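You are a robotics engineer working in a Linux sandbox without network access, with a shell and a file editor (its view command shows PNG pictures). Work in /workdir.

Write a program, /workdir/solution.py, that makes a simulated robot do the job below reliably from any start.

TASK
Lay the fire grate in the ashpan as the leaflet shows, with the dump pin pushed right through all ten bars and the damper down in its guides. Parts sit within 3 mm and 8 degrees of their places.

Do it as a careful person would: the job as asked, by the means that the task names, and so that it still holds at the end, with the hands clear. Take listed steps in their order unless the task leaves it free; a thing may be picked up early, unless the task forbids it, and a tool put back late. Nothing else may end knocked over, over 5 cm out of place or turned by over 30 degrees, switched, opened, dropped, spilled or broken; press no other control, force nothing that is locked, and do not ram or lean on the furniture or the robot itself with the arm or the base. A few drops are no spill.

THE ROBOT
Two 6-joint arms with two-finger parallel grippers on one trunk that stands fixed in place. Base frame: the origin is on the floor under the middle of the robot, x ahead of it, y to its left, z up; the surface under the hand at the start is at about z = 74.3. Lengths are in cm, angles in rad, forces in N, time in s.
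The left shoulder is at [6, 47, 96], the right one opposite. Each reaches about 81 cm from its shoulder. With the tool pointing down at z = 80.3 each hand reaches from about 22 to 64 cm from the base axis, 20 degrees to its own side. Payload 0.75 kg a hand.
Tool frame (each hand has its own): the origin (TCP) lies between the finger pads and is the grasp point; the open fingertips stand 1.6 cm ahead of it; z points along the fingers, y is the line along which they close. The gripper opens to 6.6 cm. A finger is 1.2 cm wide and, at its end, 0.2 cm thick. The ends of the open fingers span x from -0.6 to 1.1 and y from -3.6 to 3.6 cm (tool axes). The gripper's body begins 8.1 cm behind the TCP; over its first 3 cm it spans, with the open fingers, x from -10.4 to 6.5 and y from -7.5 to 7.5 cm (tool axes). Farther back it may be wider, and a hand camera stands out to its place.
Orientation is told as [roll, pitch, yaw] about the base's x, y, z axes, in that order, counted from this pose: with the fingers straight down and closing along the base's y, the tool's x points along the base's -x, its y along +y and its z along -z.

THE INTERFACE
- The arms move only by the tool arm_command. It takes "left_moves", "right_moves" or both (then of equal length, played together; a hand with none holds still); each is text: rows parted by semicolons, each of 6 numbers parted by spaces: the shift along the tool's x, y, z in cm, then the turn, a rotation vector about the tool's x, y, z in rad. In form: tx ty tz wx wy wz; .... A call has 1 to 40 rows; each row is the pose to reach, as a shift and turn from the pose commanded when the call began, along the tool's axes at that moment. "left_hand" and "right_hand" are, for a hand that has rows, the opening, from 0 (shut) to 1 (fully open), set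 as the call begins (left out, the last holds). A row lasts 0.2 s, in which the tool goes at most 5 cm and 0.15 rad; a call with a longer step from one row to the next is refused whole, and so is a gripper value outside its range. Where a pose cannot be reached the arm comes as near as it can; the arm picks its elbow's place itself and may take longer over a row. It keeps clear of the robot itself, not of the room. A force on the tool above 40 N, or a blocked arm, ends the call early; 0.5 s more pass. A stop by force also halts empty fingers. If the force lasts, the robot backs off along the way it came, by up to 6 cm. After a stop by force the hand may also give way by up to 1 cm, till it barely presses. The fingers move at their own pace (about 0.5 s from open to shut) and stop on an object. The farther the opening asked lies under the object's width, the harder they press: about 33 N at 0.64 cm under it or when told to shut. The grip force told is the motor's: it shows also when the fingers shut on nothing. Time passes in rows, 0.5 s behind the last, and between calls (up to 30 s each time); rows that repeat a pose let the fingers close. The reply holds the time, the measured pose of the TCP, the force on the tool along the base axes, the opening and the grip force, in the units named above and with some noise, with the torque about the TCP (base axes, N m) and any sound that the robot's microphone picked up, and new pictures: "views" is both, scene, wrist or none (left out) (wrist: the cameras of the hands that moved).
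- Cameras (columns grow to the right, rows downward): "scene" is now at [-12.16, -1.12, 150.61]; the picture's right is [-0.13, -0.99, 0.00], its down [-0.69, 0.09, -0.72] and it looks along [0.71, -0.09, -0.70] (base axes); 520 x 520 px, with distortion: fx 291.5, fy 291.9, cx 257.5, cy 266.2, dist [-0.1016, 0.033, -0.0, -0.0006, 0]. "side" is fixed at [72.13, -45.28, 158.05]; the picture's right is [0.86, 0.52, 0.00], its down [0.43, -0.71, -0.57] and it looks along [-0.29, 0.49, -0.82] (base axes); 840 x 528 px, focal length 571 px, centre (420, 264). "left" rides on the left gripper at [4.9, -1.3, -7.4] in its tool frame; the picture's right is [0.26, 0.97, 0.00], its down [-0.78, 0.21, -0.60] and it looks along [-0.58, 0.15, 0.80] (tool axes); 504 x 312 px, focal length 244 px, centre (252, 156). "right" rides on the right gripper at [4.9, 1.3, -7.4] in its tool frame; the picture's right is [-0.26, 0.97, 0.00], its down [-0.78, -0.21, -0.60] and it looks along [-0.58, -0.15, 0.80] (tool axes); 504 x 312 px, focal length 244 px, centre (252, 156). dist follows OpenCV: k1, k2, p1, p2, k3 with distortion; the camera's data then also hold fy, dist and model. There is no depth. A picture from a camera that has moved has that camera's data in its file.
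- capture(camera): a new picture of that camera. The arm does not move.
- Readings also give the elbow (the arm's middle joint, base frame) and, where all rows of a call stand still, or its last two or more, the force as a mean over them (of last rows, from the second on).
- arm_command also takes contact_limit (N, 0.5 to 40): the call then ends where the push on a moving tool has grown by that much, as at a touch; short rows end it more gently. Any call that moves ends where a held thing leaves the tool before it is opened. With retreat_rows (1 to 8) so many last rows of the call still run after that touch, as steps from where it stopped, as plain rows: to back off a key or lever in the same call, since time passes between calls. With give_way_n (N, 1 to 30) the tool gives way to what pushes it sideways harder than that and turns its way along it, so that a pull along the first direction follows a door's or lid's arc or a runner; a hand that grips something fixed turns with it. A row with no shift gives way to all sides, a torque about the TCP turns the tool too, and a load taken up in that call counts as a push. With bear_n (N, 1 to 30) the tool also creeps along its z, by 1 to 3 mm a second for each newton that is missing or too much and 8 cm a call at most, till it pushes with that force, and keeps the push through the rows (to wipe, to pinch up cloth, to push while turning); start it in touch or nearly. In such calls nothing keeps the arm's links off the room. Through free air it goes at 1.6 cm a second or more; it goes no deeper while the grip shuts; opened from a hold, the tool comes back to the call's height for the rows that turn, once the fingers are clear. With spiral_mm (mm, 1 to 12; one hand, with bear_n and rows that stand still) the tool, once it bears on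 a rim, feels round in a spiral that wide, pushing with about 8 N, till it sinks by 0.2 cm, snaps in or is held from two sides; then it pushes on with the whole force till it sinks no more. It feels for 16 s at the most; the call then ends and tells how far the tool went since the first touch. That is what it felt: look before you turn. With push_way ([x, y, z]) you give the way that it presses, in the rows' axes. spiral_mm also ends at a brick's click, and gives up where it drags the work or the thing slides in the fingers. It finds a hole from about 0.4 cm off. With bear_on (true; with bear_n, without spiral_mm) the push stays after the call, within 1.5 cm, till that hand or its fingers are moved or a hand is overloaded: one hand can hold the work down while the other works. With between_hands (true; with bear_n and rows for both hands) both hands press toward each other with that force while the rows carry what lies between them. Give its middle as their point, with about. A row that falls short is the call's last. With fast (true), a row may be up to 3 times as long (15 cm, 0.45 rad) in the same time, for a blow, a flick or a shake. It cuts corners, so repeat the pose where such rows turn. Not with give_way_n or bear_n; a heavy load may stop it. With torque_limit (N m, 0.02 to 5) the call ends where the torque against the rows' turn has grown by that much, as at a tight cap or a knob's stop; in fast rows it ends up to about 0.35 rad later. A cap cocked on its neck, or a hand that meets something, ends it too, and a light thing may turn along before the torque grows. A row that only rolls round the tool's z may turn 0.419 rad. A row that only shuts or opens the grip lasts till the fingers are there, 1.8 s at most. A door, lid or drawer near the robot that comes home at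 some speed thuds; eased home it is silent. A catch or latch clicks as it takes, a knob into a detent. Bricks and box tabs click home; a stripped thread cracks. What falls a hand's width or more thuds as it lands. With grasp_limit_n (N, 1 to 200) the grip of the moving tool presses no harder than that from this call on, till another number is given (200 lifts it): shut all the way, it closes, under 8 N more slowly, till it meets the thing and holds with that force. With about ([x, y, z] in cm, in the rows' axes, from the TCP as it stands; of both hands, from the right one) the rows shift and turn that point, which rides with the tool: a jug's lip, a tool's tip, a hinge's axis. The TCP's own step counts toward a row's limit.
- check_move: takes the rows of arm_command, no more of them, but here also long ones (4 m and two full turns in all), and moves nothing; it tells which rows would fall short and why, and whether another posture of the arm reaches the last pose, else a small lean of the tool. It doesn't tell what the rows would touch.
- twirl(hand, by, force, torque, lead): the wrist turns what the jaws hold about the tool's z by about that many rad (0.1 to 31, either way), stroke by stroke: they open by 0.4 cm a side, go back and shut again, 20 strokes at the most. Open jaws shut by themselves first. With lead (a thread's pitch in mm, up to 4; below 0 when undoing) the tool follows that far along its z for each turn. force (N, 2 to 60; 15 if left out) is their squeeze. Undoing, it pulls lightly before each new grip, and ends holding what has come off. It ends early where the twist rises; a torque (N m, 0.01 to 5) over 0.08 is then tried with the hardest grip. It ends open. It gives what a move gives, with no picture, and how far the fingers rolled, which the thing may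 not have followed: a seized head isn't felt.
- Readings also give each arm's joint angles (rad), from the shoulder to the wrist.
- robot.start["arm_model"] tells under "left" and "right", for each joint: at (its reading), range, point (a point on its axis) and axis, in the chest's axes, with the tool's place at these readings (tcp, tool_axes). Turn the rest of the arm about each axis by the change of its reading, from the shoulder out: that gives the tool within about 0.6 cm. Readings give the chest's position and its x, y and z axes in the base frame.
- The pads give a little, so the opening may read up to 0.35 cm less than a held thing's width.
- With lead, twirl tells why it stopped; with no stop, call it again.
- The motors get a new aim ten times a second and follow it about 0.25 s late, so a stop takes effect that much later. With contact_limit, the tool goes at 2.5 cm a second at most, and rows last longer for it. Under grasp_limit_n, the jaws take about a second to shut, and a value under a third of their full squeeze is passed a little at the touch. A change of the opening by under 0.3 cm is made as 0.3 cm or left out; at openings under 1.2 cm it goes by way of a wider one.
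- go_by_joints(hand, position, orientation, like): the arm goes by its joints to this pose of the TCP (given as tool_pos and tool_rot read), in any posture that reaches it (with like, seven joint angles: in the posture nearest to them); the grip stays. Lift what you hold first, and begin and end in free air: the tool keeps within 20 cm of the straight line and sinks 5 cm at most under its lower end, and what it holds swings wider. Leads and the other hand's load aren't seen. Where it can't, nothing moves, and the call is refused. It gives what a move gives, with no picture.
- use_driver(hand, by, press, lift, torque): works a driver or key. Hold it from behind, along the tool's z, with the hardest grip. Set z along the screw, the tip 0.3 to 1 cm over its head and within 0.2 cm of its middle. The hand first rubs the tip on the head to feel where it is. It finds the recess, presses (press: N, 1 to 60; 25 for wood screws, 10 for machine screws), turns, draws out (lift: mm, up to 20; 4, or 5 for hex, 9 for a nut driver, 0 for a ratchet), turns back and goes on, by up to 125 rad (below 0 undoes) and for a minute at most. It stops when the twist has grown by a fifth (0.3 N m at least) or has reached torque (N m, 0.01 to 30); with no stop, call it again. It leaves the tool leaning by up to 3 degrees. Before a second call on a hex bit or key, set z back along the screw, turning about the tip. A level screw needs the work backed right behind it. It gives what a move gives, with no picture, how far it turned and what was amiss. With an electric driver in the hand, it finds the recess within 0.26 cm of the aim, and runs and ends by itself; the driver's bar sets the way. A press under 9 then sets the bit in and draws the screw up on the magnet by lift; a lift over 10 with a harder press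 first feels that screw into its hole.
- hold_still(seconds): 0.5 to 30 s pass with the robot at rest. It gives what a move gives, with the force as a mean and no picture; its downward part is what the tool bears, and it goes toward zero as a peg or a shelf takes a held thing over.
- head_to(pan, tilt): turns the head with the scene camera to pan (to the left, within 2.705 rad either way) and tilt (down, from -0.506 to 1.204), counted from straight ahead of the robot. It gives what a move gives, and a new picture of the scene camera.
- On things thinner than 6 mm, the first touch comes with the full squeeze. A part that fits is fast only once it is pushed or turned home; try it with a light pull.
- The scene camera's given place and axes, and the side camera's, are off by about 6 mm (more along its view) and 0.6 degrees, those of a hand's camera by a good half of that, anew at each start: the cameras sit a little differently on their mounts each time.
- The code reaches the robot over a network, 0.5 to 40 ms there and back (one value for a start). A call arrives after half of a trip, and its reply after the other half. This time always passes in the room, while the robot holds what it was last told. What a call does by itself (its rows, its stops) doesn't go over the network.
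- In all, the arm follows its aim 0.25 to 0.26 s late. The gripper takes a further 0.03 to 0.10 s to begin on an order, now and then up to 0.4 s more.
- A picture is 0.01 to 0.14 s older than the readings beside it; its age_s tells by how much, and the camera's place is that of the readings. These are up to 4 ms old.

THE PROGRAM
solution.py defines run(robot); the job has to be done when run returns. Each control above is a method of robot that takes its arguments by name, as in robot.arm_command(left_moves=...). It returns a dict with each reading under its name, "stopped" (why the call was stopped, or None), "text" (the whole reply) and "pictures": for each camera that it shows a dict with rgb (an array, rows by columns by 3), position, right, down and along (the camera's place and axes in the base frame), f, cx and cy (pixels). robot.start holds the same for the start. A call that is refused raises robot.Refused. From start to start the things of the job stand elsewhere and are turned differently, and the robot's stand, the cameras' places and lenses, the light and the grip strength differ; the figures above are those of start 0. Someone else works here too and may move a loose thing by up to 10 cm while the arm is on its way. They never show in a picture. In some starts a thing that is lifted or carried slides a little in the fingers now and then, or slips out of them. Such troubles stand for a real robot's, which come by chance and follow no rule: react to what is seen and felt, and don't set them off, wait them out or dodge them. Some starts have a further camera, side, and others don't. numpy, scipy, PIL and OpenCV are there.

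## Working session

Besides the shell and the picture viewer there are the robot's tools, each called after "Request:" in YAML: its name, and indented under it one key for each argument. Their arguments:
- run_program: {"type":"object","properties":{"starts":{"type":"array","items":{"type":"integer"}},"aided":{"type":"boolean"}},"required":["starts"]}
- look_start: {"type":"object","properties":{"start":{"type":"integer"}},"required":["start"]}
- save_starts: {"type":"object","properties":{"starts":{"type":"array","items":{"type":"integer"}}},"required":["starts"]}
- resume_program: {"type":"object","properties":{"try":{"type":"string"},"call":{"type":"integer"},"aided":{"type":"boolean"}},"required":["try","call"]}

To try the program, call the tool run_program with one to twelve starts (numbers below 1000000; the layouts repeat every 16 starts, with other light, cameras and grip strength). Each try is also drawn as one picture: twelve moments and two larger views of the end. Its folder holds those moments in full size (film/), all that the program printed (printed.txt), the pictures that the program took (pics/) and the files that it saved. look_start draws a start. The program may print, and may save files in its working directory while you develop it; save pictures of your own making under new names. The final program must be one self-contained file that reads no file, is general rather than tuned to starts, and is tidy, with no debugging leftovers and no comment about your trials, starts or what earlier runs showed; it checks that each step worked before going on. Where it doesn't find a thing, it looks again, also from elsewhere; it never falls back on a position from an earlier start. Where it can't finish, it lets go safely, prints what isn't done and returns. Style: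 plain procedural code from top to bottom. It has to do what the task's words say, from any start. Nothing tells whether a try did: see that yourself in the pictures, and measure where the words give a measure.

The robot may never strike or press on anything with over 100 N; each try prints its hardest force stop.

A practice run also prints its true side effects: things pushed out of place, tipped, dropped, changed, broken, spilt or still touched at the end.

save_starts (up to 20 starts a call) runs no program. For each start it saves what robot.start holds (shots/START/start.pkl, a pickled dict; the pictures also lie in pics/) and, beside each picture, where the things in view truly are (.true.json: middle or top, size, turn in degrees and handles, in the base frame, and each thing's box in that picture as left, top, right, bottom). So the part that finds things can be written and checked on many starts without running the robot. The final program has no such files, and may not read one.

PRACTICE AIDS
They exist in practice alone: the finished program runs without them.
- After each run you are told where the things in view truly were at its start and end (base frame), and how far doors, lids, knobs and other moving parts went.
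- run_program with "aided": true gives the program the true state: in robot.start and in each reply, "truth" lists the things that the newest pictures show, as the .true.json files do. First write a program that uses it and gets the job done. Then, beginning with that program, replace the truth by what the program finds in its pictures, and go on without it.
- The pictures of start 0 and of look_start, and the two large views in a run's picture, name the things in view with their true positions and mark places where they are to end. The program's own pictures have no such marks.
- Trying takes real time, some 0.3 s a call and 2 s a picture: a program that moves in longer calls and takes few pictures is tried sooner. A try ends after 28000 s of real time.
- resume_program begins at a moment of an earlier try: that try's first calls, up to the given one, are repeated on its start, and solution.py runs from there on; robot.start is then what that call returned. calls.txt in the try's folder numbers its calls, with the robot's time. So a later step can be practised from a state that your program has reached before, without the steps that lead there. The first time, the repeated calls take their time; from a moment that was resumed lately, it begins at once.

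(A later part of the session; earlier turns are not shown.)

```bash
cd /workdir && cat src/a_math.py src/b_shapes.py src/c_arms.py
```

```text
"""Lay the fire grate: two bearers, ten bars, the dump pin and the damper.

Every part has a model of convex solids. The hand cameras fit the models' edges to their
pictures, and one Kalman filter keeps the parts' places and the arms' errors. Places are told
in the kit's frame: from the middle of the board's top, x away from the robot, y left, z up.
"""
from itertools import product
from types import SimpleNamespace as Record

import cv2
import numpy as np
from scipy.linalg import block_diag
from scipy.spatial import ConvexHull
from scipy.spatial.transform import Rotation

# ---------------------------------------------------------------- poses (4 x 4, cm and rad)

X, Y, Z = np.eye(3)
BOTH = (-1, 1)


def turn(vector):
    return cv2.Rodrigues(np.array(vector, float))[0]


def turn_of(matrix):
    return Rotation.from_matrix(matrix).as_rotvec()


def pose(place=(0, 0, 0), axes=np.eye(3)):
    result = np.eye(4)
    result[:3, :3], result[:3, 3] = axes, place
    return result


def turned(vector):
    return pose(axes=turn(vector))


def inverse(a):
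    return pose(-a[:3, :3].T @ a[:3, 3], a[:3, :3].T)


def apply(a, points):
    return np.asarray(points, float) @ a[:3, :3].T + a[:3, 3]


def nudged(a, step):
    """The pose shifted, and turned about its own origin, along the outer axes."""
    return pose(a[:3, 3] + step[:3], turn(step[3:]) @ a[:3, :3])


def between(a, b):
    """The step that nudges pose a to pose b."""
    return np.r_[b[:3, 3] - a[:3, 3], turn_of(b[:3, :3] @ a[:3, :3].T)]


def raised(a, height):
    return pose(Z * height) @ a


def unit(v):
    return v / np.maximum(np.linalg.norm(v, axis=-1, keepdims=True), 1e-9)


def twists(point, axes=np.eye(3)):
    """What shifts along these axes, and turns about them through the point, do at the origin."""
    return np.block([[axes, np.cross(point, axes.T).T], [np.zeros((3, 3)), axes]])


def spread(shift, angle):
    """The covariance of a nudge with these standard deviations."""
    return np.diag(np.r_[np.ones(3) * shift, np.ones(3) * angle] ** 2)


# ---------------------------------------------------------------- shapes

# Rough colours of upward and of upright faces. They only tell which way an edge's contrast goes.
COLOURS = dict(
    board=((215, 185, 138), (130, 105, 70)), holder=((128, 104, 80), (76, 57, 38)),
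    pan=((115, 124, 126), (60, 66, 65)), bar=((122, 120, 115), (66, 60, 53)),
    bearer=((215, 215, 205), (105, 96, 80)), pin=((200, 200, 192), (200, 200, 192)),
    brass=((195, 150, 55), (195, 150, 55)), red=((165, 48, 40), (98, 26, 24)),
    robot=((60, 62, 62), (60, 62, 62)), mat=((98, 100, 104), (98, 100, 104)),
    table=((80, 118, 90), (80, 118, 90)), unknown=((115, 118, 115), (115, 118, 115)))
STUFF = {name: number for number, name in enumerate(COLOURS)}
PALETTE = np.array(list(COLOURS.values()), float)


def solid(points, stuff):
    """The convex hull of the points. An edge is its two ends and its two faces' normals."""
    hull = ConvexHull(np.array(points, float))
    corners = hull.points[hull.vertices]
    planes = hull.equations[np.unique(hull.equations.round(3) + 0.0, axis=0, return_index=True)[1]]
    on = np.abs(corners @ planes[:, :3].T + planes[:, 3]) < 2e-3
    edges = [(corners[i], corners[j], *planes[on[i] & on[j], :3][:2])
             for i in range(len(corners)) for j in range(i) if (on[i] & on[j]).sum() >= 2]
    return Record(corners=corners, planes=planes, edges=np.array(edges), stuff=STUFF[stuff])


def box(xs, ys, zs, stuff):
    return solid(list(product(xs, ys, zs)), stuff)


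def plate_yz(xs, outline, stuff):
    return solid([(x, y, z) for x in xs for y, z in outline], stuff)


def plate_xz(ys, outline, stuff):
    return solid([(x, y, z) for y in ys for x, z in outline], stuff)


def mirrored(outline, middle=0.0):
    return [(middle + side * across, up) for side in BOTH for across, up in outline]


def rod(axis, rings, stuff, through=(0, 0, 0)):
    round_it = [np.cos(a) * np.roll(axis, 1) + np.sin(a) * np.roll(axis, 2)
                for a in np.arange(12) * np.pi / 6]
    return solid([through + axis * along + radius * way
                  for along, radius in rings for way in round_it], stuff)


def shape_of(solids, spacing=0.4):
    def stacked(arrays):
        most = max(map(len, arrays))
        return np.array([np.vstack([a, np.repeat(a[:1], most - len(a), 0)]) for a in arrays])

    edges = np.vstack([s.edges for s in solids])
    corners = stacked([s.corners for s in solids])
    dots = np.vstack([np.linspace(a, b, 2 + int(np.linalg.norm(b - a) / spacing))
                      for a, b in edges[:, :2]])
    return Record(planes=stacked([s.planes for s in solids]), corners=corners, edges=edges,
                  low=corners.min(1), high=corners.max(1), dots=np.unique(dots.round(3), axis=0),
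                  middle=(dots.max(0) + dots.min(0)) / 2, half=(dots.max(0) - dots.min(0)) / 2,
                  stuff=np.array([s.stuff for s in solids]))


NOTCH_PITCH = 1.66
BAR_HOLDERS = [side * (12.8 + 2.9 * k) for side in BOTH for k in range(5)]


def board_solids():
    solids = [box((-16, 16), (-27, 27), (-1.2, 0), "board")]
    for end, side in product(BOTH, BOTH):
        solids += [box((3.52 * end, 4.48 * end), (y + 0.46 * side, y + 1.02 * side), (0, 0.76),
                       "holder") for y in BAR_HOLDERS]
        solids += [box((12.5 + 0.33 * side, 12.5 + 0.87 * side), (y + 5.24 * end, y + 6.76 * end),
                       (0, 1.08), "holder") for y in (-13.5, 13.5)]
        solids.append(box((-11.55 + 0.19 * side, -11.55 + 0.77 * side),
                          (-15 + 3.23 * end, -15 + 4.77 * end), (0, 1.6), "holder"))
        solids.append(box((-12.6 + 0.34 * side, -12.6 + 0.95 * side),
                          (12.75 + 5.68 * end, 12.75 + 6.82 * end), (0, 2), "holder"))
    return solids + [box((-12.94, -12.26), (y - 0.57, y + 0.57), (0, 1.45), "holder")
                     for y in (6.5, 19)]


def pan_solids():
    solids = [box((-6.75, 6.75), (-9, 9), (0, 0.5), "pan"),
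              box((-7.5, -6.75), (-6.08, 6.08), (0, 0.5), "pan"),
              box((6.36, 6.75), (-8.6, 8.6), (0.5, 6.18), "pan"),
              box((-6.75, -6.36), (-8.6, 8.6), (4.05, 6.18), "pan")]
    for end in BOTH:
        wall = (8.6 * end, 9 * end)
        solids += [box((-6.75, -6.36), (5.3 * end, 8.6 * end), (0.5, 4.05), "pan"),
                   box((-6.75, 6.75), wall, (0.5, 3.45), "pan"),
                   plate_xz(wall, mirrored([(3.64, 3.45), (3.64, 5.7), (3.46, 6.18)]), "pan"),
                   plate_xz(wall, mirrored([(1.4, 6.18), (1.4, 6.65), (1.05, 7)]), "pan"),
                   box((-7.5, -6.75), (6.08 * end, 6.6 * end), (0, 4.35), "pan"),
                   box((-7.5, -7.2), (5.42 * end, 6.08 * end), (0.5, 4), "pan")]
        corner = [(4.38, 3.45), (4.38, 5.7), (4.56, 6.18), (6.75, 6.18), (6.75, 3.45)]
        solids += [plate_xz(wall, [(side * x, z) for x, z in corner], "pan") for side in BOTH]
    return solids


def bearer_solids():
    faces = (-0.3, 0.3)
    tooth = [(0.35, 0.5), (0.35, 1.4), (0.14, 1.9)]
    return [plate_yz(faces, mirrored([(8.08, -1.9), (8.48, -1.18), (8.48, -0.6)]), "bearer"),
            box(faces, (-9.5, 9.5), (-0.6, 0.5), "bearer"),
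            *[plate_yz(faces, mirrored(tooth, k * NOTCH_PITCH), "bearer") for k in range(-5, 6)]]


def bar_solids():
    return [solid([(x, side * (0.37 + z / 15), z) for side in BOTH
                   for x, z in mirrored([(5.68, -1.2), (6.2, -0.36), (6.2, 1.2)])], "bar")]


def pin_solids():
    return [rod(Y, [(-10.9, 0.6), (-10.7, 0.8), (-9.2, 0.8)], "brass"),
            rod(Y, [(-9.2, 0.24), (9.3, 0.24), (10.9, 0.05)], "pin")]


def damper_solids():
    return [plate_yz((-0.15, 0.15), mirrored([(5.6, -2.2), (6, -1.7), (6, 2.2)]), "red"),
            rod(X, [(-0.7, 0.7), (-2.05, 0.7), (-2.25, 0.5)], "brass", 0.6 * Z),
            rod(X, [(-0.15, 0.35), (-0.7, 0.35)], "brass", 0.6 * Z)]


def finger_solids():
    """The finger on the tool's +y, shut."""
    def section(x, z):
        return [(x, 0.107 * (1.6 - z), z), (x, min(0.167 + 0.445 * (1.6 - z), 2.6), z)]

    wedge = [(x, 1.6 - d) for d in (0, 5.47, 6.9) for x in (0.78 + 0.2 * d, -0.22 - 0.369 * d)]
    root = [(1.8, -3.48), (2.58, -4.45), (2.73, -5.05), (2.1, -6.05), (2.1, -8), (-2, -8),
            (-2.75, -5.3)]
    return [solid([p for x, z in outline for p in section(x, z)], "robot")
            for outline in (wedge, root)]


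def hand_solids(side):
    """Rail, wrist, hand camera and the block opposite it, with a little to spare."""
    return [box((-2.7, 2.9), (-7.9, 7.9), (-10.9, -7.8), "robot"),
            box((-3.6, 3.6), (-3.6, 3.6), (-23, -10.9), "robot"),
            plate_xz((0.2 * side, 2.4 * side), [(2.9, -9.2), (2.9, -8.0), (5.4, -7.45), (6.8, -8.2),
                                                (5.8, -9.6)], "robot"),
            plate_xz((-2.5, 2.5), [(-3.6, -11.5), (-9.4, -9.9), (-10.8, -10.8), (-10.8, -12.6),
                                   (-7.4, -14.9), (-3.6, -13.8)], "robot")]


SHAPES = dict(board=shape_of(board_solids()), pan=shape_of(pan_solids()),
              bearer=shape_of(bearer_solids()), bar=shape_of(bar_solids()),
              pin=shape_of(pin_solids()), damper=shape_of(damper_solids()))
GROUND = shape_of([box((-17.5, 22), (-28, 28), (-1.5, -1.21), "mat"),
                   box((-19.5, 24), (-31, 31), (-4, -1.5), "table")], 1.0)
# Room that is left to what stands round the board, and to the robot's own stand.
SURROUNDINGS = shape_of([box((-19, 24), (30.3, 60), (-2, 6), "unknown"),
                         box((-19, 24), (-60, -29.5), (-2, 2), "unknown"),
                         box((23, 40), (-60, 60), (-2, 30), "unknown")], 2.0)
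STAND = shape_of([box((-20, 18), (-62, 62), (60, 83), "robot")], 2.0)
FINGERS = {side: shape_of([solid(s.corners * (1, side, 1), "robot") for s in finger_solids()])
           for side in BOTH}
HANDS = {side: shape_of(hand_solids(side), 1.0) for side in BOTH}
FOREARM = shape_of([box((-3.5, 3.5), (-3.5, 3.5), (-30, 2), "robot")], 2.0)
TIP = np.array([0.28, 0, 1.6])  # the middle of the fingertips in the tool's frame


# ---------------------------------------------------------------- the arms

FULL_OPENING = 6.6
UPPER_ARM, UPPER_ARM_BEND = np.hypot(30, 6), np.arctan2(6, 30)
FOREARM_LENGTH, HAND_LENGTH = 30.0, 20.0
JOINTS = [0, 1, 3, 4, 5, 6]  # the readings that belong to real joints
FINGERS_DOWN = np.diag([-1.0, 1, -1])

# An arm's errors in the filter: joint offsets, the shoulder's place, the camera's place on the
# wrist, and a small rest that fades as the arm moves on.
BEND, SHOULDER, LENS, REST = (slice(k, k + 6) for k in (0, 6, 12, 18))
REST_SPREAD = spread(0.06, 0.0025)
SCATTER = np.array([0.8, 1.5, 2, 2, 2, 2]) * 1e-3  # how far a joint misses a small step


def forward(arm, joints):
    """The read tool pose in the shoulder's frame, each joint's twist, and the forearm's pose."""
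    ways = [arm.side * Z, Y, Y, arm.side * Z, Y, arm.side * Z]
    links = [(0, 0, 0), (6, 0, 30), (0, 0, FOREARM_LENGTH), (0, 0, 0), (0, 0, 0),
             (0, 0, HAND_LENGTH)]
    frame, frames, columns = np.eye(4), [], []
    for angle, way, link in zip(joints, ways, links):
        axis = frame[:3, :3] @ way
        columns.append(np.r_[np.cross(frame[:3, 3], axis), axis])
        frame = frame @ turned(way * angle) @ pose(link)
        frames.append(frame)
    return frame, np.array(columns).T, frames[2]


def backward(arm, tool):
    """The joint angles for a tool pose in the shoulder's frame, the arm stretched if too far."""
    wrist = tool[:3, 3] - tool[:3, 2] * HAND_LENGTH
    heading = np.arctan2(wrist[1], wrist[0])
    elbow = np.arccos(np.clip((wrist @ wrist - UPPER_ARM ** 2 - FOREARM_LENGTH ** 2)
                              / (2 * UPPER_ARM * FOREARM_LENGTH), -1, 1))
    lean = np.arctan2(np.hypot(*wrist[:2]), wrist[2]) - np.arctan2(
        FOREARM_LENGTH * np.sin(elbow), UPPER_ARM + FOREARM_LENGTH * np.cos(elbow))
    left = (turn(Z * heading) @ turn(Y * (lean + elbow))).T @ tool[:3, :3]
    return np.array([arm.side * heading, lean - UPPER_ARM_BEND, elbow + UPPER_ARM_BEND,
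                     arm.side * np.arctan2(left[1, 2], left[0, 2]),
                     np.arccos(np.clip(left[2, 2], -1, 1)),
                     arm.side * np.arctan2(left[2, 1], -left[2, 0])])


def wrist_frames(arm, joints):
    """The arm's shoulder and the frame that carries its camera, as they truly stand."""
    shoulder = nudged(arm.shoulder, arm.errors[SHOULDER])
    carrier = shoulder @ forward(arm, joints + arm.errors[BEND])[0]
    return shoulder, nudged(carrier, arm.errors[REST])


def camera_pose(arm, joints):
    return wrist_frames(arm, joints)[1] @ nudged(arm.mount, arm.errors[LENS])


def tool_pose(arm, joints=None):
    return camera_pose(arm, arm.joints if joints is None else joints) @ inverse(arm.mount)


def joints_for(arm, tool):
    """The readings at which the tool truly stands at this pose."""
    carrier = tool @ arm.mount @ inverse(nudged(arm.mount, arm.errors[LENS]))
    shoulder = nudged(arm.shoulder, arm.errors[SHOULDER])
    return backward(arm, inverse(shoulder) @ nudged(carrier, -arm.errors[REST])) - arm.errors[BEND]


def error_twists(arm, joints):
    """How each of the arm's errors moves its hand."""
    shoulder, carrier = wrist_frames(arm, joints)
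    by_joint = twists(shoulder[:3, 3], shoulder[:3, :3]) @ forward(arm, joints + arm.errors[BEND])[1]
    return np.hstack([by_joint, twists(shoulder[:3, 3]),
                      twists(apply(carrier, arm.mount[:3, 3]), carrier[:3, :3]),
                      twists(carrier[:3, 3])])


def strain(arm, tool):
    """0 for a comfortable pose, growing toward the arm's limits, inf beyond them."""
    joints = joints_for(arm, tool)
    stretch = np.minimum(joints, joints + arm.errors[BEND])[2] - UPPER_ARM_BEND
    room = (np.minimum(joints - arm.limits[:, 0], arm.limits[:, 1] - joints) * (1, 4, 1, 1, 1, 1)).min()
    if stretch < 0.3 or room < 0.12 or joints[4] < 0.2 or abs(joints[3]) > 2.6:
        return np.inf
    return max(0, 0.65 - stretch) * 4 + max(0, 0.45 - joints[4]) * 3 + max(0, 0.3 - room) * 3


def friction_band(arm):
    """How far each joint's command can change before the joint turns round."""
    reach = np.hypot(*forward(arm, arm.joints)[0][:2, 3])
    return np.array([4, 0.7 * reach, 14, 6, 8, 7]) * 1e-3


def take_readings(job, reply):
    for arm in job.arms:
        axes = Rotation.from_euler("xyz", reply[arm.name + "_tool_rot"]).as_matrix() @ FINGERS_DOWN
        arm.joints = backward(arm, pose(reply[arm.name + "_tool_pos"] - arm.root, axes))
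        arm.opening = reply[arm.name + "_opening"]


def reset_command(job, arm):
    """Rows count from the commanded pose, so command one that is known. Needs free air."""
    arm.trail = np.array([-2, -4, -10, -7, -9, -1]) * 1e-3 - friction_band(arm) * (0, 1, 0, 0, 0, 0)
    arm.command = arm.joints + arm.trail + friction_band(arm) / 2
    aim = forward(arm, arm.command)[0]
    angles = Rotation.from_matrix(aim[:3, :3] @ FINGERS_DOWN).as_euler("xyz")
    try:
        take_readings(job, job.robot.go_by_joints(
            hand=arm.name, position=(aim[:3, 3] + arm.root).tolist(), orientation=angles.tolist(),
            like=np.insert(arm.command, 2, 0).tolist()))
        arm.adrift = False
    except job.robot.Refused:
        arm.adrift = True


def send(job, arm, commands, opening=None):
    """Play commanded joint angles as rows. Gives why the call was cut short, or None."""
    origin, rows = inverse(forward(arm, arm.command)[0]), []
    for last, command in zip([arm.command] + commands, commands):
        count = rows_for(0.8 * between(forward(arm, last)[0], forward(arm, command)[0]), 3.0)
        rows += [between(np.eye(4), origin @ forward(arm, joints)[0])
                 for joints in np.linspace(last, command, count + 1)[1:]]
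    order = {arm.name + "_moves": "; ".join(" ".join(f"{v:.5f}" for v in row) for row in rows)}
    if opening is not None:
        order[arm.name + "_hand"] = float(np.clip(opening / FULL_OPENING, 0, 1))
    before = tool_pose(arm)
    reply = job.robot.arm_command(**order)
    take_readings(job, reply)
    fade_rest(job, arm, between(before, tool_pose(arm)))
    stop = reply["stopped"] or next((key for key in reply if "out of reach" in key), None)
    if stop:
        arm.command, arm.adrift = arm.joints + arm.trail + friction_band(arm) / 2, True
    else:
        arm.command = commands[-1]
    return stop


def follow(job, arm, path, opening=None):
    """Bring the readings along a path of joint angles, one a row. False if the arm was stopped.

    Friction holds a joint back, so its command has to lead it: by arm.trail while its angle
    falls, and by the friction band more while it grows. Every move measures that anew. In a
    stretched arm friction alone can read as the force limit, so there the move goes on. After
    any other stop the arm stays halted until it is freed.
    """
    stops = 0
    while len(path) and not arm.halted:
        start, band = arm.joints, friction_band(arm)
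        lead, last, way = arm.command - start, start, np.zeros(6)
        commands = []
        for joints in path[:20]:
            going = np.abs(joints - last) > SCATTER * 0.7
            way = np.where(going, np.sign(joints - last), way)
            last = np.where(going, joints, last)
            commands.append(last + np.where(way == 0, lead, arm.trail + band * (way > 0)))
        stop = send(job, arm, commands + commands[-1:] * 2, opening)
        if stop:
            stops += 1
            arm.halted = "force" not in stop or arm.joints[2] > 1.4 or stops > 3
            path = path[np.linalg.norm(path[:20] - arm.joints, axis=1).argmin():]
            continue
        lead, band = arm.command - arm.joints, friction_band(arm)
        went = (arm.joints - start) * np.sign(last - start) > 3e-3
        slid = np.where(went & (way != 0), lead - band * (way > 0), arm.trail)
        arm.trail, path = np.clip(slid, lead - band, lead), path[20:]
    return not arm.halted


def rows_for(step, pace):
    """How many rows a nudge takes, at about pace cm a row."""
    return int(np.ceil(max(np.linalg.norm(step[:3]) / pace, np.linalg.norm(step[3:]) / 0.1, 1)))


def glide(job, arm, goal, pace=0.5, opening=None):
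    """Move the tool straight to the goal."""
    start = tool_pose(arm)
    step = between(start, goal)
    count = rows_for(step, pace)
    path = [joints_for(arm, nudged(start, step * (k + 1) / count)) for k in range(count)]
    return follow(job, arm, path, opening)


def miss(arm, goal, point=TIP):
    """The nudge, about a point of the tool's frame, that the tool still lacks."""
    return between(tool_pose(arm) @ pose(point), goal @ pose(point))


def settle(job, arm, goal, frame, tolerance, tries=6):
    """Creep until a frame that rides on the tool stands at the goal, within tolerances along the
    goal's axes. Each step uses only the joints that will gain more than they scatter."""
    scale = np.kron(np.eye(2), goal[:3, :3].T) / np.array(tolerance)[:, None]
    for left in range(tries, -1, -1):
        here = tool_pose(arm) @ frame
        lack = scale @ between(here, goal)
        if np.abs(lack).max() < 1 or not left:
            break
        effect = scale @ twists(-here[:3, 3]) @ error_twists(arm, arm.joints)[:, BEND]
        ahead = arm.command - arm.joints - arm.trail
        best = np.inf, None
        for used in list(product((0, 1), repeat=6))[1:]:
            some = effect * used
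            step = np.linalg.solve(some.T @ some + 400 * np.eye(6), some.T @ lack)
            slack = np.where(step > 0, friction_band(arm) - ahead, ahead).clip(0)
            scatter = SCATTER + slack * (0.2, 0.08, 0.25, 0.25, 0.3, 0.25)
            left_over = np.sum((lack - some @ step) ** 2) + np.sum((some * scatter) ** 2)
            best = min(best, (left_over, step), key=lambda pair: pair[0])
        count = int(np.ceil(np.abs(best[1]).max() / 0.03))
        if not follow(job, arm, [arm.joints + best[1] * (k + 1) / count for k in range(count)]):
            return False
    return np.abs(lack).max() < 1.5


def set_opening(job, arm, opening):
    for _ in range(3):
        if not send(job, arm, [arm.command] * 4, opening):
            break
```

```bash
cd /workdir && cat src/d_vision.py src/e_setup.py
```

```text
# ---------------------------------------------------------------- seeing


def slopes_of(rgb):
    """A picture's colour slopes along its columns and rows, at three blurs."""
    rgb, slopes = rgb.astype(np.float32), {}
    for blur in (0.7, 1.5, 3.0):
        smooth = cv2.GaussianBlur(rgb, (0, 0), blur)
        light = cv2.GaussianBlur(rgb.mean(2), (0, 0), blur + 2)[..., None] + 15
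        gain = np.float32(np.hypot(blur, 1) * 2.5 / 8) / light
        slopes[blur] = cv2.Sobel(smooth, -1, 1, 0) * gain, cv2.Sobel(smooth, -1, 0, 1) * gain
    return slopes


def view_of(picture):
    axes = np.array([picture["right"], picture["down"], picture["along"]]).T
    return Record(rgb=picture["rgb"], slopes=slopes_of(picture["rgb"]), focal=picture["f"],
                  centre=np.array([picture["cx"], picture["cy"]]) - 0.5,
                  size=np.array(picture["rgb"].shape[1::-1]),
                  told=pose(picture["position"], Rotation.from_matrix(axes).as_matrix()))


def project(view, points):
    return view.centre + view.focal * points[..., :2] / np.maximum(points[..., 2:], 1e-3)


def rays_through(view, pixels):
    return np.c_[(pixels - view.centre) / view.focal, np.ones(len(pixels))]


def cast(view, bodies, pixels):
    """What the pixels show of bodies (shape, pose in the camera): depth, body, stuff, normal."""
    rays = rays_through(view, pixels)
    depth, normal = np.full(len(rays), 1e3), np.zeros((len(rays), 3))
    owner, stuff = np.full(len(rays), -1), np.full(len(rays), STUFF["unknown"])
    for number, (shape, place) in enumerate(bodies):
        corners = apply(place, shape.corners)
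        low, high = project(view, corners).min(1), project(view, corners).max(1)
        cut = corners[..., 2].min(1) < 0.3
        low[cut], high[cut] = -1e4, 1e4
        shown = np.nonzero((corners[..., 2].max(1) > 0.3) & (high > -9).all(1)
                           & (low < view.size + 9).all(1))[0]
        u, v = pixels[:, :1], pixels[:, 1:]
        ray, which = np.nonzero((u > low[shown, 0]) & (u < high[shown, 0])
                                & (v > low[shown, 1]) & (v < high[shown, 1]))
        which = shown[which]
        normals = shape.planes[..., :3] @ place[:3, :3].T
        offsets = shape.planes[..., 3] - normals @ place[:3, 3]
        facing = np.einsum("ijk,ik->ij", normals[which], rays[ray])
        far = -offsets[which] / np.where(np.abs(facing) < 1e-9, 1e-9, facing)
        entries = np.where(facing < 0, far, -1e9)
        entry = entries.max(1)
        hit = np.nonzero((entry < np.where(facing < 0, 1e9, far).min(1)) & (entry > 0.3)
                         & (entry < depth[ray]))[0]
        hit = hit[np.argsort(-entry[hit])]
        depth[ray[hit]], owner[ray[hit]] = entry[hit], number
        stuff[ray[hit]] = shape.stuff[which[hit]]
        normal[ray[hit]] = normals[which[hit], entries[hit].argmax(1)]
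    return depth, owner, stuff, normal


def edge_points(view, shape, place, spacing):
    """Points (camera frame) on the edges that face the camera, and their normals in the picture."""
    a, b = apply(place, shape.edges[:, 0]), apply(place, shape.edges[:, 1])
    faces = np.einsum("ijk,ik->ij", shape.edges[:, 2:] @ place[:3, :3].T, a)
    keep = (faces.min(1) < 0) & (np.maximum(a[:, 2], b[:, 2]) > 2)
    a, b = a[keep], b[keep]
    for near, far in ((a, b), (b, a)):
        cut = near[:, 2] < 2
        near[cut] += (far - near)[cut] * ((2 - near[cut, 2]) / (far - near)[cut, 2])[:, None]
    run = project(view, b) - project(view, a)
    length = np.linalg.norm(run, axis=1)
    counts = np.where(length > 3, np.clip(np.round(length / spacing), 1, 600), 0).astype(int)
    edge = np.repeat(np.arange(len(a)), counts)
    share = (np.arange(len(edge)) - np.repeat(np.cumsum(counts) - counts, counts) + 0.5) / counts[edge]
    share = share * a[edge, 2] / (share * a[edge, 2] + (1 - share) * b[edge, 2])
    points = a[edge] + (b - a)[edge] * share[:, None]
    inside = ((project(view, points) > 2) & (project(view, points) < view.size - 3)).all(1)
    return points[inside], unit(run)[edge[inside]] @ np.array([[0, 1], [-1, 0]])


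def outline(view, camera, bodies, wanted, spacing=5.0):
    """Samples of the wanted bodies' visible edges, with the contrast that each should show.
    It is left open (0) between faces of like brightness, and at grazing faces, which mirror."""
    bodies = [(shape, inverse(camera) @ place) for shape, place in bodies]
    found = [edge_points(view, *bodies[number], spacing) for number in wanted]
    owner = np.repeat(wanted, [len(points) for points, _ in found])
    points, across = (np.vstack(part) for part in zip(*found))
    pixels = project(view, points)
    probes = np.vstack([pixels + across * step for step in (-0.05, 0.05, -1.2, 1.2, -3.5, 3.5)])
    depth, _, stuff, normal = (a.reshape(6, len(pixels), *a.shape[1:])
                               for a in cast(view, bodies, probes))
    lit = np.clip(normal @ camera[2, :3], 0, 1)[..., None] ** 1.5
    colour = PALETTE[stuff, 0] * lit + PALETTE[stuff, 1] * (1 - lit)
    close, contrast = (2 * (colour[k + 1] - colour[k])
                       / (colour[k + 1] + colour[k]).mean(1, keepdims=True) for k in (0, 2))
    step = np.abs(depth[0] - depth[1]) > 0.3
    crease = ~step & (stuff[0] == stuff[1])
    hidden = (depth[:2].min(0) < points[:, 2] - 0.08) | (
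        (stuff == STUFF["robot"]) & (depth < points[:, 2] + 1)).any(0)
    plain = ((np.abs((normal[2:4] * unit(points)).sum(2)) > 0.2)
             & (stuff[2:4] != STUFF["unknown"])).all(0)
    sure = ((contrast * close).sum(1) > 0.03) & plain & (
        (np.abs(contrast.mean(1)) > np.where(crease, 0.3, 0.54)) | (np.ptp(contrast, axis=1) > 0.6))
    alone = (np.abs(colour[:2] - colour[2:4]).max((0, 2)) < 10) & (
        step | (np.linalg.norm(close, axis=1) > 0.2))
    keep = ~hidden & (sure | alone)
    return Record(owner=owner[keep], points=points[keep], pixels=pixels[keep], across=across[keep],
                  contrast=(unit(contrast) * sure[:, None])[keep], sides=stuff[2:, keep])


def pixel_motion(view, camera, points):
    """How the points' pixels move with a twist of the points in the kit's frame."""
    x, y, z = points.T
    by_shift = view.focal * np.array([[1 / z, 0 * z, -x / z ** 2], [0 * z, 1 / z, -y / z ** 2]])
    by_shift = by_shift.transpose(2, 0, 1) @ camera[:3, :3].T
    return np.concatenate([by_shift, np.cross(apply(camera, points)[:, None], by_shift)], 2)


def edge_motion(view, camera, marks):
    """How far each sample moves across its edge with a twist."""
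    return np.einsum("ij,ijk->ik", marks.across, pixel_motion(view, camera, marks.points))


def rise_at(view, blur, pixels, across, contrast, method=cv2.INTER_LINEAR):
    """How well the picture shows each sample's edge, at each of its trial pixels."""
    du, dv = (cv2.remap(image, pixels.astype(np.float32), None, method) for image in view.slopes[blur])
    slope = du * np.float32(across[:, None, :1]) + dv * np.float32(across[:, None, 1:])
    rise, either = (slope @ np.float32(contrast[..., None]))[..., 0], ~contrast.any(1)
    rise[either] = 0.8 * np.sqrt(np.einsum("ijk,ijk->ij", slope[either], slope[either])) - 0.08
    return rise


def find_edges(view, marks, reach):
    """For each sample the offset of the best edge of its contrast, and that edge's weight."""
    steps = np.arange(-reach - 1, reach + 1.01, 0.5)
    rise = rise_at(view, 0.7, marks.pixels[:, None] + marks.across[:, None] * steps[:, None],
                   marks.across, marks.contrast, cv2.INTER_CUBIC)
    before, here, after = rise[:, :-2], rise[:, 1:-1], rise[:, 2:]
    weight = np.where((here >= before) & (here > after) & (here > 0.08),
                      here / (np.abs(here) + 0.3), 0)
    best = np.arange(len(rise)), (weight * np.exp(-0.5 * (steps[1:-1] / reach) ** 2)).argmax(1)
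    bow = np.minimum((before - 2 * here + after)[best], -1e-6)
    offset = steps[1:-1][best[1]] + 0.25 * (before - after)[best] / bow
    return np.where(weight[best] > 0, offset, 0), weight[best]


def best_twist(job, view, camera, marks, covariance):
    """Try many twists of the samples, narrowing in on the one that lays them on edges."""
    some = job.dice.permutation(len(marks.pixels))[:300]
    root = np.linalg.cholesky(covariance + 1e-10 * np.eye(6))
    motion = pixel_motion(view, camera, marks.points[some]) @ root
    sway = np.einsum("ijk,ijl->kl", motion, motion) / len(some)
    rounds = [(3.0, 1500), (3.0, 700)] * int(np.trace(sway) > 30) + [(1.5, 600), (1.5, 400), (1.5, 300)]
    tries = job.dice.normal(size=(rounds[0][1], 6))
    tries[0] = 0
    for number, (blur, count) in enumerate(rounds):
        rise = rise_at(view, blur, marks.pixels[some, None] + tries @ motion.transpose(0, 2, 1),
                       marks.across[some], marks.contrast[some])
        score = (rise / (np.abs(rise) + 0.3)).mean(0) - 0.002 * (tries ** 2).sum(1)
        best = tries[np.argsort(-score)[:20]]
        step = blur * (1.2 if number < len(rounds) - 2 else 0.6)
        narrow = np.linalg.inv(np.linalg.cholesky(2 * sway / step ** 2 + 6 * np.eye(6)))
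        parents = best[(job.dice.random(count) ** 2 * 20).astype(int)]
        tries = np.vstack([best, parents + job.dice.normal(size=(count, 6)) @ narrow])
    return root @ best[0]


def finger_outline(view, arm):
    bodies = finger_bodies(inverse(arm.mount), view.opening)
    points, across = map(np.vstack, zip(*(edge_points(view, *body, 4.0) for body in bodies)))
    pixels = project(view, points)
    left, right = (cast(view, bodies, pixels + across * step)[1] for step in (-1.5, 1.5))
    keep = ((left < 0) != (right < 0)) & (apply(arm.mount, points)[:, 2] > -3)
    return Record(points=points[keep], pixels=pixels[keep],
                  across=(across * np.where(left < 0, -1, 1)[:, None])[keep],
                  contrast=unit(np.ones((keep.sum(), 3))))


def calibrate_mount(job, arm, views):
    """Find the camera's true place on the hand from the outlines of the open fingers."""
    told = arm.mount
    lightest = Record(**vars(views[0]))
    lightest.slopes = slopes_of(np.max([view.rgb for view in views], 0))
    for shift in (0.45, 0.25, 0.1):
        about = twists(arm.mount[:3, 3], arm.mount[:3, :3])
        twist = best_twist(job, lightest, arm.mount, finger_outline(lightest, arm),
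                           about @ spread((shift, shift, 2 * shift), 0.002) @ about.T)
        arm.mount = nudged(arm.mount, -twists(-arm.mount[:3, 3]) @ twist)
    for reach in (8, 6, 3, 3):
        firmness = np.linalg.inv(spread(0.5, 0.006))
        pull = firmness @ between(arm.mount, told)
        for view in views:
            marks = finger_outline(view, arm)
            offset, found = find_edges(view, marks, reach)
            effect = -edge_motion(view, arm.mount, marks) @ twists(arm.mount[:3, 3])
            weight = 0.05 * found / (1 + (3 * offset / reach) ** 2)
            firmness = firmness + effect.T @ (effect * weight[:, None])
            pull = pull + effect.T @ (weight * offset)
        arm.mount = nudged(arm.mount, np.linalg.solve(firmness, pull))
    offset, found = find_edges(lightest, finger_outline(lightest, arm), 3)
    return np.mean((found > 0) & (np.abs(offset) < 2))


# ---------------------------------------------------------------- keeping track

SEEN = 0.5  # the share of a part's edges that must show where they are expected
IN_HAND_DRIFT = spread((0.03, 0.008, 0.03), (0.003, 0.008, 0.003))


def carrier_pose(job, thing):
    """The pose of what the part is told relative to: a hand, the pan or the board."""
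    if thing.on is None:
        return np.eye(4)
    return place_of(job, thing.on) if thing.on is job.pan else tool_pose(thing.on)


def place_of(job, thing):
    return carrier_pose(job, thing) @ nudged(thing.pose, thing.errors)


def set_place(job, thing, place, on, covariance):
    """Begin a part's estimate anew."""
    thing.on, thing.lost, thing.credit = on, False, 0
    thing.pose, thing.errors[:] = inverse(carrier_pose(job, thing)) @ place, 0
    job.covariance[thing.slot], job.covariance[:, thing.slot] = 0, 0
    loosen(job, thing, covariance)


def loosen(job, thing, covariance):
    """Add doubt along the carrier's axes. A held part turns about the fingertips."""
    about = twists(TIP - thing.pose[:3, 3]) if thing.on in job.arms else np.eye(6)
    job.covariance[thing.slot, thing.slot] += about @ covariance @ about.T


def fade_rest(job, arm, step):
    kept = 0.9 * np.exp(-np.linalg.norm(step * (1, 1, 1, 15, 15, 15)) / 10)
    slot = slice(arm.slot.start + REST.start, arm.slot.stop)
    job.errors[slot] *= kept
    job.covariance[slot] *= kept
    job.covariance[:, slot] *= kept
    job.covariance[slot, slot] += REST_SPREAD * (1 - kept ** 2)


def state_twists(job, item):
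    """How each number in the filter moves an arm's hand or a part."""
    result = np.zeros((6, len(job.errors)))
    if item in job.arms:
        result[:, item.slot] = error_twists(item, item.joints)
        return result
    if item.on is not None:
        result = state_twists(job, item.on)
    result[:, item.slot] = twists(place_of(job, item)[:3, 3], carrier_pose(job, item)[:3, :3])
    return result


def finger_bodies(tool, opening):
    return [(FINGERS[side], tool @ pose(Y * side * opening / 2)) for side in BOTH]


def hand_bodies(arm, tool, opening):
    return finger_bodies(tool, opening) + [(HANDS[arm.side], tool)]


def arm_bodies(arm, joints=None):
    joints = arm.joints if joints is None else joints
    forearm = wrist_frames(arm, joints)[0] @ forward(arm, joints + arm.errors[BEND])[2]
    return hand_bodies(arm, tool_pose(arm, joints), arm.opening) + [(FOREARM, forearm)]


def other(job, arm):
    return job.arms[arm is job.arms[0]]


def scene_bodies(job, arm, things):
    """The board, the given parts, and what else may hide them or lie behind them."""
    return ([(SHAPES["board"], np.eye(4))] + [(t.shape, place_of(job, t)) for t in things]
            + [(GROUND, np.eye(4))] + finger_bodies(tool_pose(arm), arm.opening)
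            + arm_bodies(other(job, arm)))


def snap(job, arm):
    view = view_of(job.robot.capture(camera=arm.name)["pictures"][arm.name])
    view.arm, view.joints, view.opening, view.taken = arm, arm.joints, arm.opening, False
    return view


def pull_in(job, view, things, group, moves, covariance):
    """Shift the estimates so that the group's outlines (0: the board) lie on edges."""
    camera = camera_pose(view.arm, view.arm.joints)
    marks = outline(view, camera, scene_bodies(job, view.arm, things), group, 4.0)
    if len(marks.pixels) >= 20:
        uncertain = moves @ covariance @ moves.T
        twist = best_twist(job, view, camera, marks, uncertain)
        job.errors += covariance @ moves.T @ np.linalg.solve(uncertain + 1e-10 * np.eye(6), twist)


def fit_edges(job, view, things, trusted, expected):
    """Refine all estimates on the trusted outlines. Gives the new covariance and what was seen."""
    arm, prior = view.arm, np.linalg.inv(job.covariance)
    firmness = prior
    for reach in (4, 3, 2):
        camera = camera_pose(arm, arm.joints)
        marks = outline(view, camera, scene_bodies(job, arm, things), range(len(things) + 1))
        if len(marks.pixels) == 0:
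            return job.covariance, np.zeros(len(things) + 1), np.zeros(len(things) + 1)
        moves = np.array([np.zeros((6, len(job.errors)))] + [state_twists(job, t) for t in things])
        effect = np.einsum("ik,ikn->in", edge_motion(view, camera, marks),
                           (moves - state_twists(job, arm))[marks.owner])
        offset, found = find_edges(view, marks, reach)
        step = np.zeros(len(job.errors))
        for _ in range(4):
            weight = 0.3 * found * trusted[marks.owner] / (1 + (3.5 * (offset - effect @ step) / reach) ** 2)
            firmness = prior + effect.T @ (effect * weight[:, None])
            step = np.linalg.solve(firmness, effect.T @ (weight * offset) + prior @ (expected - job.errors))
        job.errors += step
    met = (found > 0) & (np.abs(offset - effect @ step) < 1.3)
    view.marks, view.met = marks, met
    return (np.linalg.inv(firmness), np.bincount(marks.owner, minlength=len(things) + 1),
            np.bincount(marks.owner, met, minlength=len(things) + 1))


def absorb(job, view):
    """Update the filter from a hand camera's picture, and note how well each part showed."""
    arm, expected = view.arm, job.errors.copy()
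    things = [t for t in job.things if not t.lost]
    for thing in job.things:
        thing.shown = thing.share = 0
        loosen(job, thing, IN_HAND_DRIFT if thing.on in job.arms else spread(0.008, 0.0008))
    sway = [np.trace(job.covariance[t.slot, t.slot] * (1, 1, 1, 36, 36, 36)) ** 0.5 for t in things]
    loose = [t for t, amount in zip(things, sway) if amount > 0.15 or t.on in job.arms]
    firm = [0] + [k + 1 for k, t in enumerate(things) if t not in loose and t.on not in loose]
    pull_in(job, view, things, firm, -state_twists(job, arm), 2 * job.covariance)
    for thing in loose:
        own = np.zeros(len(job.errors))
        own[thing.slot] = 1
        group = [k + 1 for k, t in enumerate(things) if t is thing or t.on is thing]
        pull_in(job, view, things, group, state_twists(job, thing) * own,
                2 * job.covariance * np.outer(own, own))
    covariance, shown, met = fit_edges(job, view, things, np.ones(len(things) + 1), expected)
    trusted = met >= SEEN * shown
    if not trusted.all():
        covariance = fit_edges(job, view, things, trusted, expected)[0]
    for thing, count, good in zip(things, shown[1:], met[1:]):
        thing.shown, thing.share = count, good / max(count, 1)
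    view.taken = met[trusted].sum() >= max(25, 0.35 * shown.sum())
    if view.taken:
        job.covariance = (covariance + covariance.T) / 2
        for thing in things:
            thing.credit = min(thing.credit + (thing.share - SEEN) * thing.shown, 30)
    else:
        job.errors[:] = expected
    view.camera = camera_pose(arm, arm.joints)
    view.robot = finger_bodies(tool_pose(arm), arm.opening) + arm_bodies(other(job, arm))
    return view


# ---------------------------------------------------------------- setting up

# Where the board's holders would keep each kind of part. The cameras check every one.
HOLDERS = dict(pan=[pose()], bearer=[pose((12.5, y, 1.9)) for y in (-13.5, 13.5)],
               bar=[pose((0, y, 1.2)) for y in BAR_HOLDERS], pin=[pose((-12.6, 13.5, 1.7))],
               damper=[pose((-11.55, -15, 2.2), turn(-0.035 * Y))])
BOARD_TOP = 75.5


def new_job(robot):
    job = Record(robot=robot, arms=[], things=[], dice=np.random.default_rng(0),
                 errors=np.zeros(138), covariance=np.zeros((138, 138)))
    for number, (name, side) in enumerate((("right", 1), ("left", -1))):
        model, slot = robot.start["arm_model"][name], slice(24 * number, 24 * number + 24)
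        root = np.array(robot.start["chest position"]) + model["point"][1]
        job.arms.append(Record(name=name, side=side, root=root, slot=slot, errors=job.errors[slot],
                               shoulder=pose(root - (46, 0, BOARD_TOP)),
                               limits=np.array(model["range"], float)[JOINTS], halted=False))
        job.covariance[slot, slot] = block_diag(
            np.diag([0.012, 0.008, 0.008, 0.035, 0.025, 0.06]) ** 2, spread(0.5, 0.005),
            spread(0.15, 0.005), REST_SPREAD)
    take_readings(job, robot.start)
    for arm in job.arms:
        told = view_of(robot.start["pictures"][arm.name]).told
        arm.mount = inverse(pose(arm.root) @ forward(arm, arm.joints)[0]) @ told
    for kind, places in HOLDERS.items():
        for place in places:
            first = 48 + 6 * len(job.things)
            thing = Record(name=f"{kind} {len(job.things)}", kind=kind, shape=SHAPES[kind],
                           slot=slice(first, first + 6), errors=job.errors[first:first + 6],
                           shown=0, share=0, failures=0)
            job.things.append(thing)
            set_place(job, thing, place, None, spread(0.06, 0.006))
    job.pan = job.things[0]
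    return job


def find_board(picture):
    """The board's pose in the base frame: where the most bare wood fills its outline."""
    xs, ys = np.arange(10, 100, 0.5), np.arange(-60, 60, 0.5)
    points = np.stack([*np.meshgrid(xs, ys, indexing="ij"), np.full((len(xs), len(ys)), BOARD_TOP)], 2)
    axes = np.array([picture["right"], picture["down"], picture["along"]])
    lens = np.array([[picture["f"], 0, picture["cx"] - 0.5],
                     [0, picture.get("fy", picture["f"]), picture["cy"] - 0.5], [0, 0, 1]])
    pixels = cv2.projectPoints((points.reshape(-1, 3) - picture["position"]) @ axes.T, 0 * X, 0 * X,
                               lens, np.array(picture.get("dist", np.zeros(5)), float))[0]
    plan = cv2.remap(picture["rgb"], pixels.reshape(len(xs), len(ys), 2).astype(np.float32), None,
                     cv2.INTER_LINEAR).astype(np.float32) + 8
    red, green, blue = plan.transpose(2, 0, 1)
    wood = np.float32((red > 1.15 * blue) & (red < 2.2 * blue) & (green > 0.76 * red)
                      & (green < 1.02 * red) & (red > 70))
    best = (0, None)
    grid = np.stack(np.meshgrid(*[np.arange(-38, 38.1, 0.5)] * 2, indexing="ij"), 2)
    for yaw in np.arange(-0.6, 0.61, 0.02):
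        outside = (np.abs(grid @ turn(Z * yaw)[:2, :2]) - (16, 27)).max(2)
        rim = np.float32(np.clip(-outside, -0.5, 0.5) * (np.abs(outside) < 3))
        score = cv2.filter2D(wood, -1, rim / rim.clip(0).sum(), borderType=cv2.BORDER_CONSTANT)
        row, column = np.unravel_index(score.argmax(), score.shape)
        if score.max() > best[0]:
            best = score.max(), pose((xs[row], ys[column], BOARD_TOP), turn(Z * yaw))
    return best[1] if best[0] > 0.35 else None


def place_kit(job, board):
    """Tell the arms' places in the kit's frame. What is wrong in the board's pose moves both."""
    moves = np.zeros((len(job.errors), 6))
    for arm in job.arms:
        arm.shoulder = inverse(board) @ pose(arm.root)
        moves[arm.slot][SHOULDER] = twists(-arm.shoulder[:3, 3])
    job.covariance += moves @ np.diag([1.2, 1.0, 0.3, 0.002, 0.002, 0.015]) ** 2 @ moves.T
    job.board = board
```

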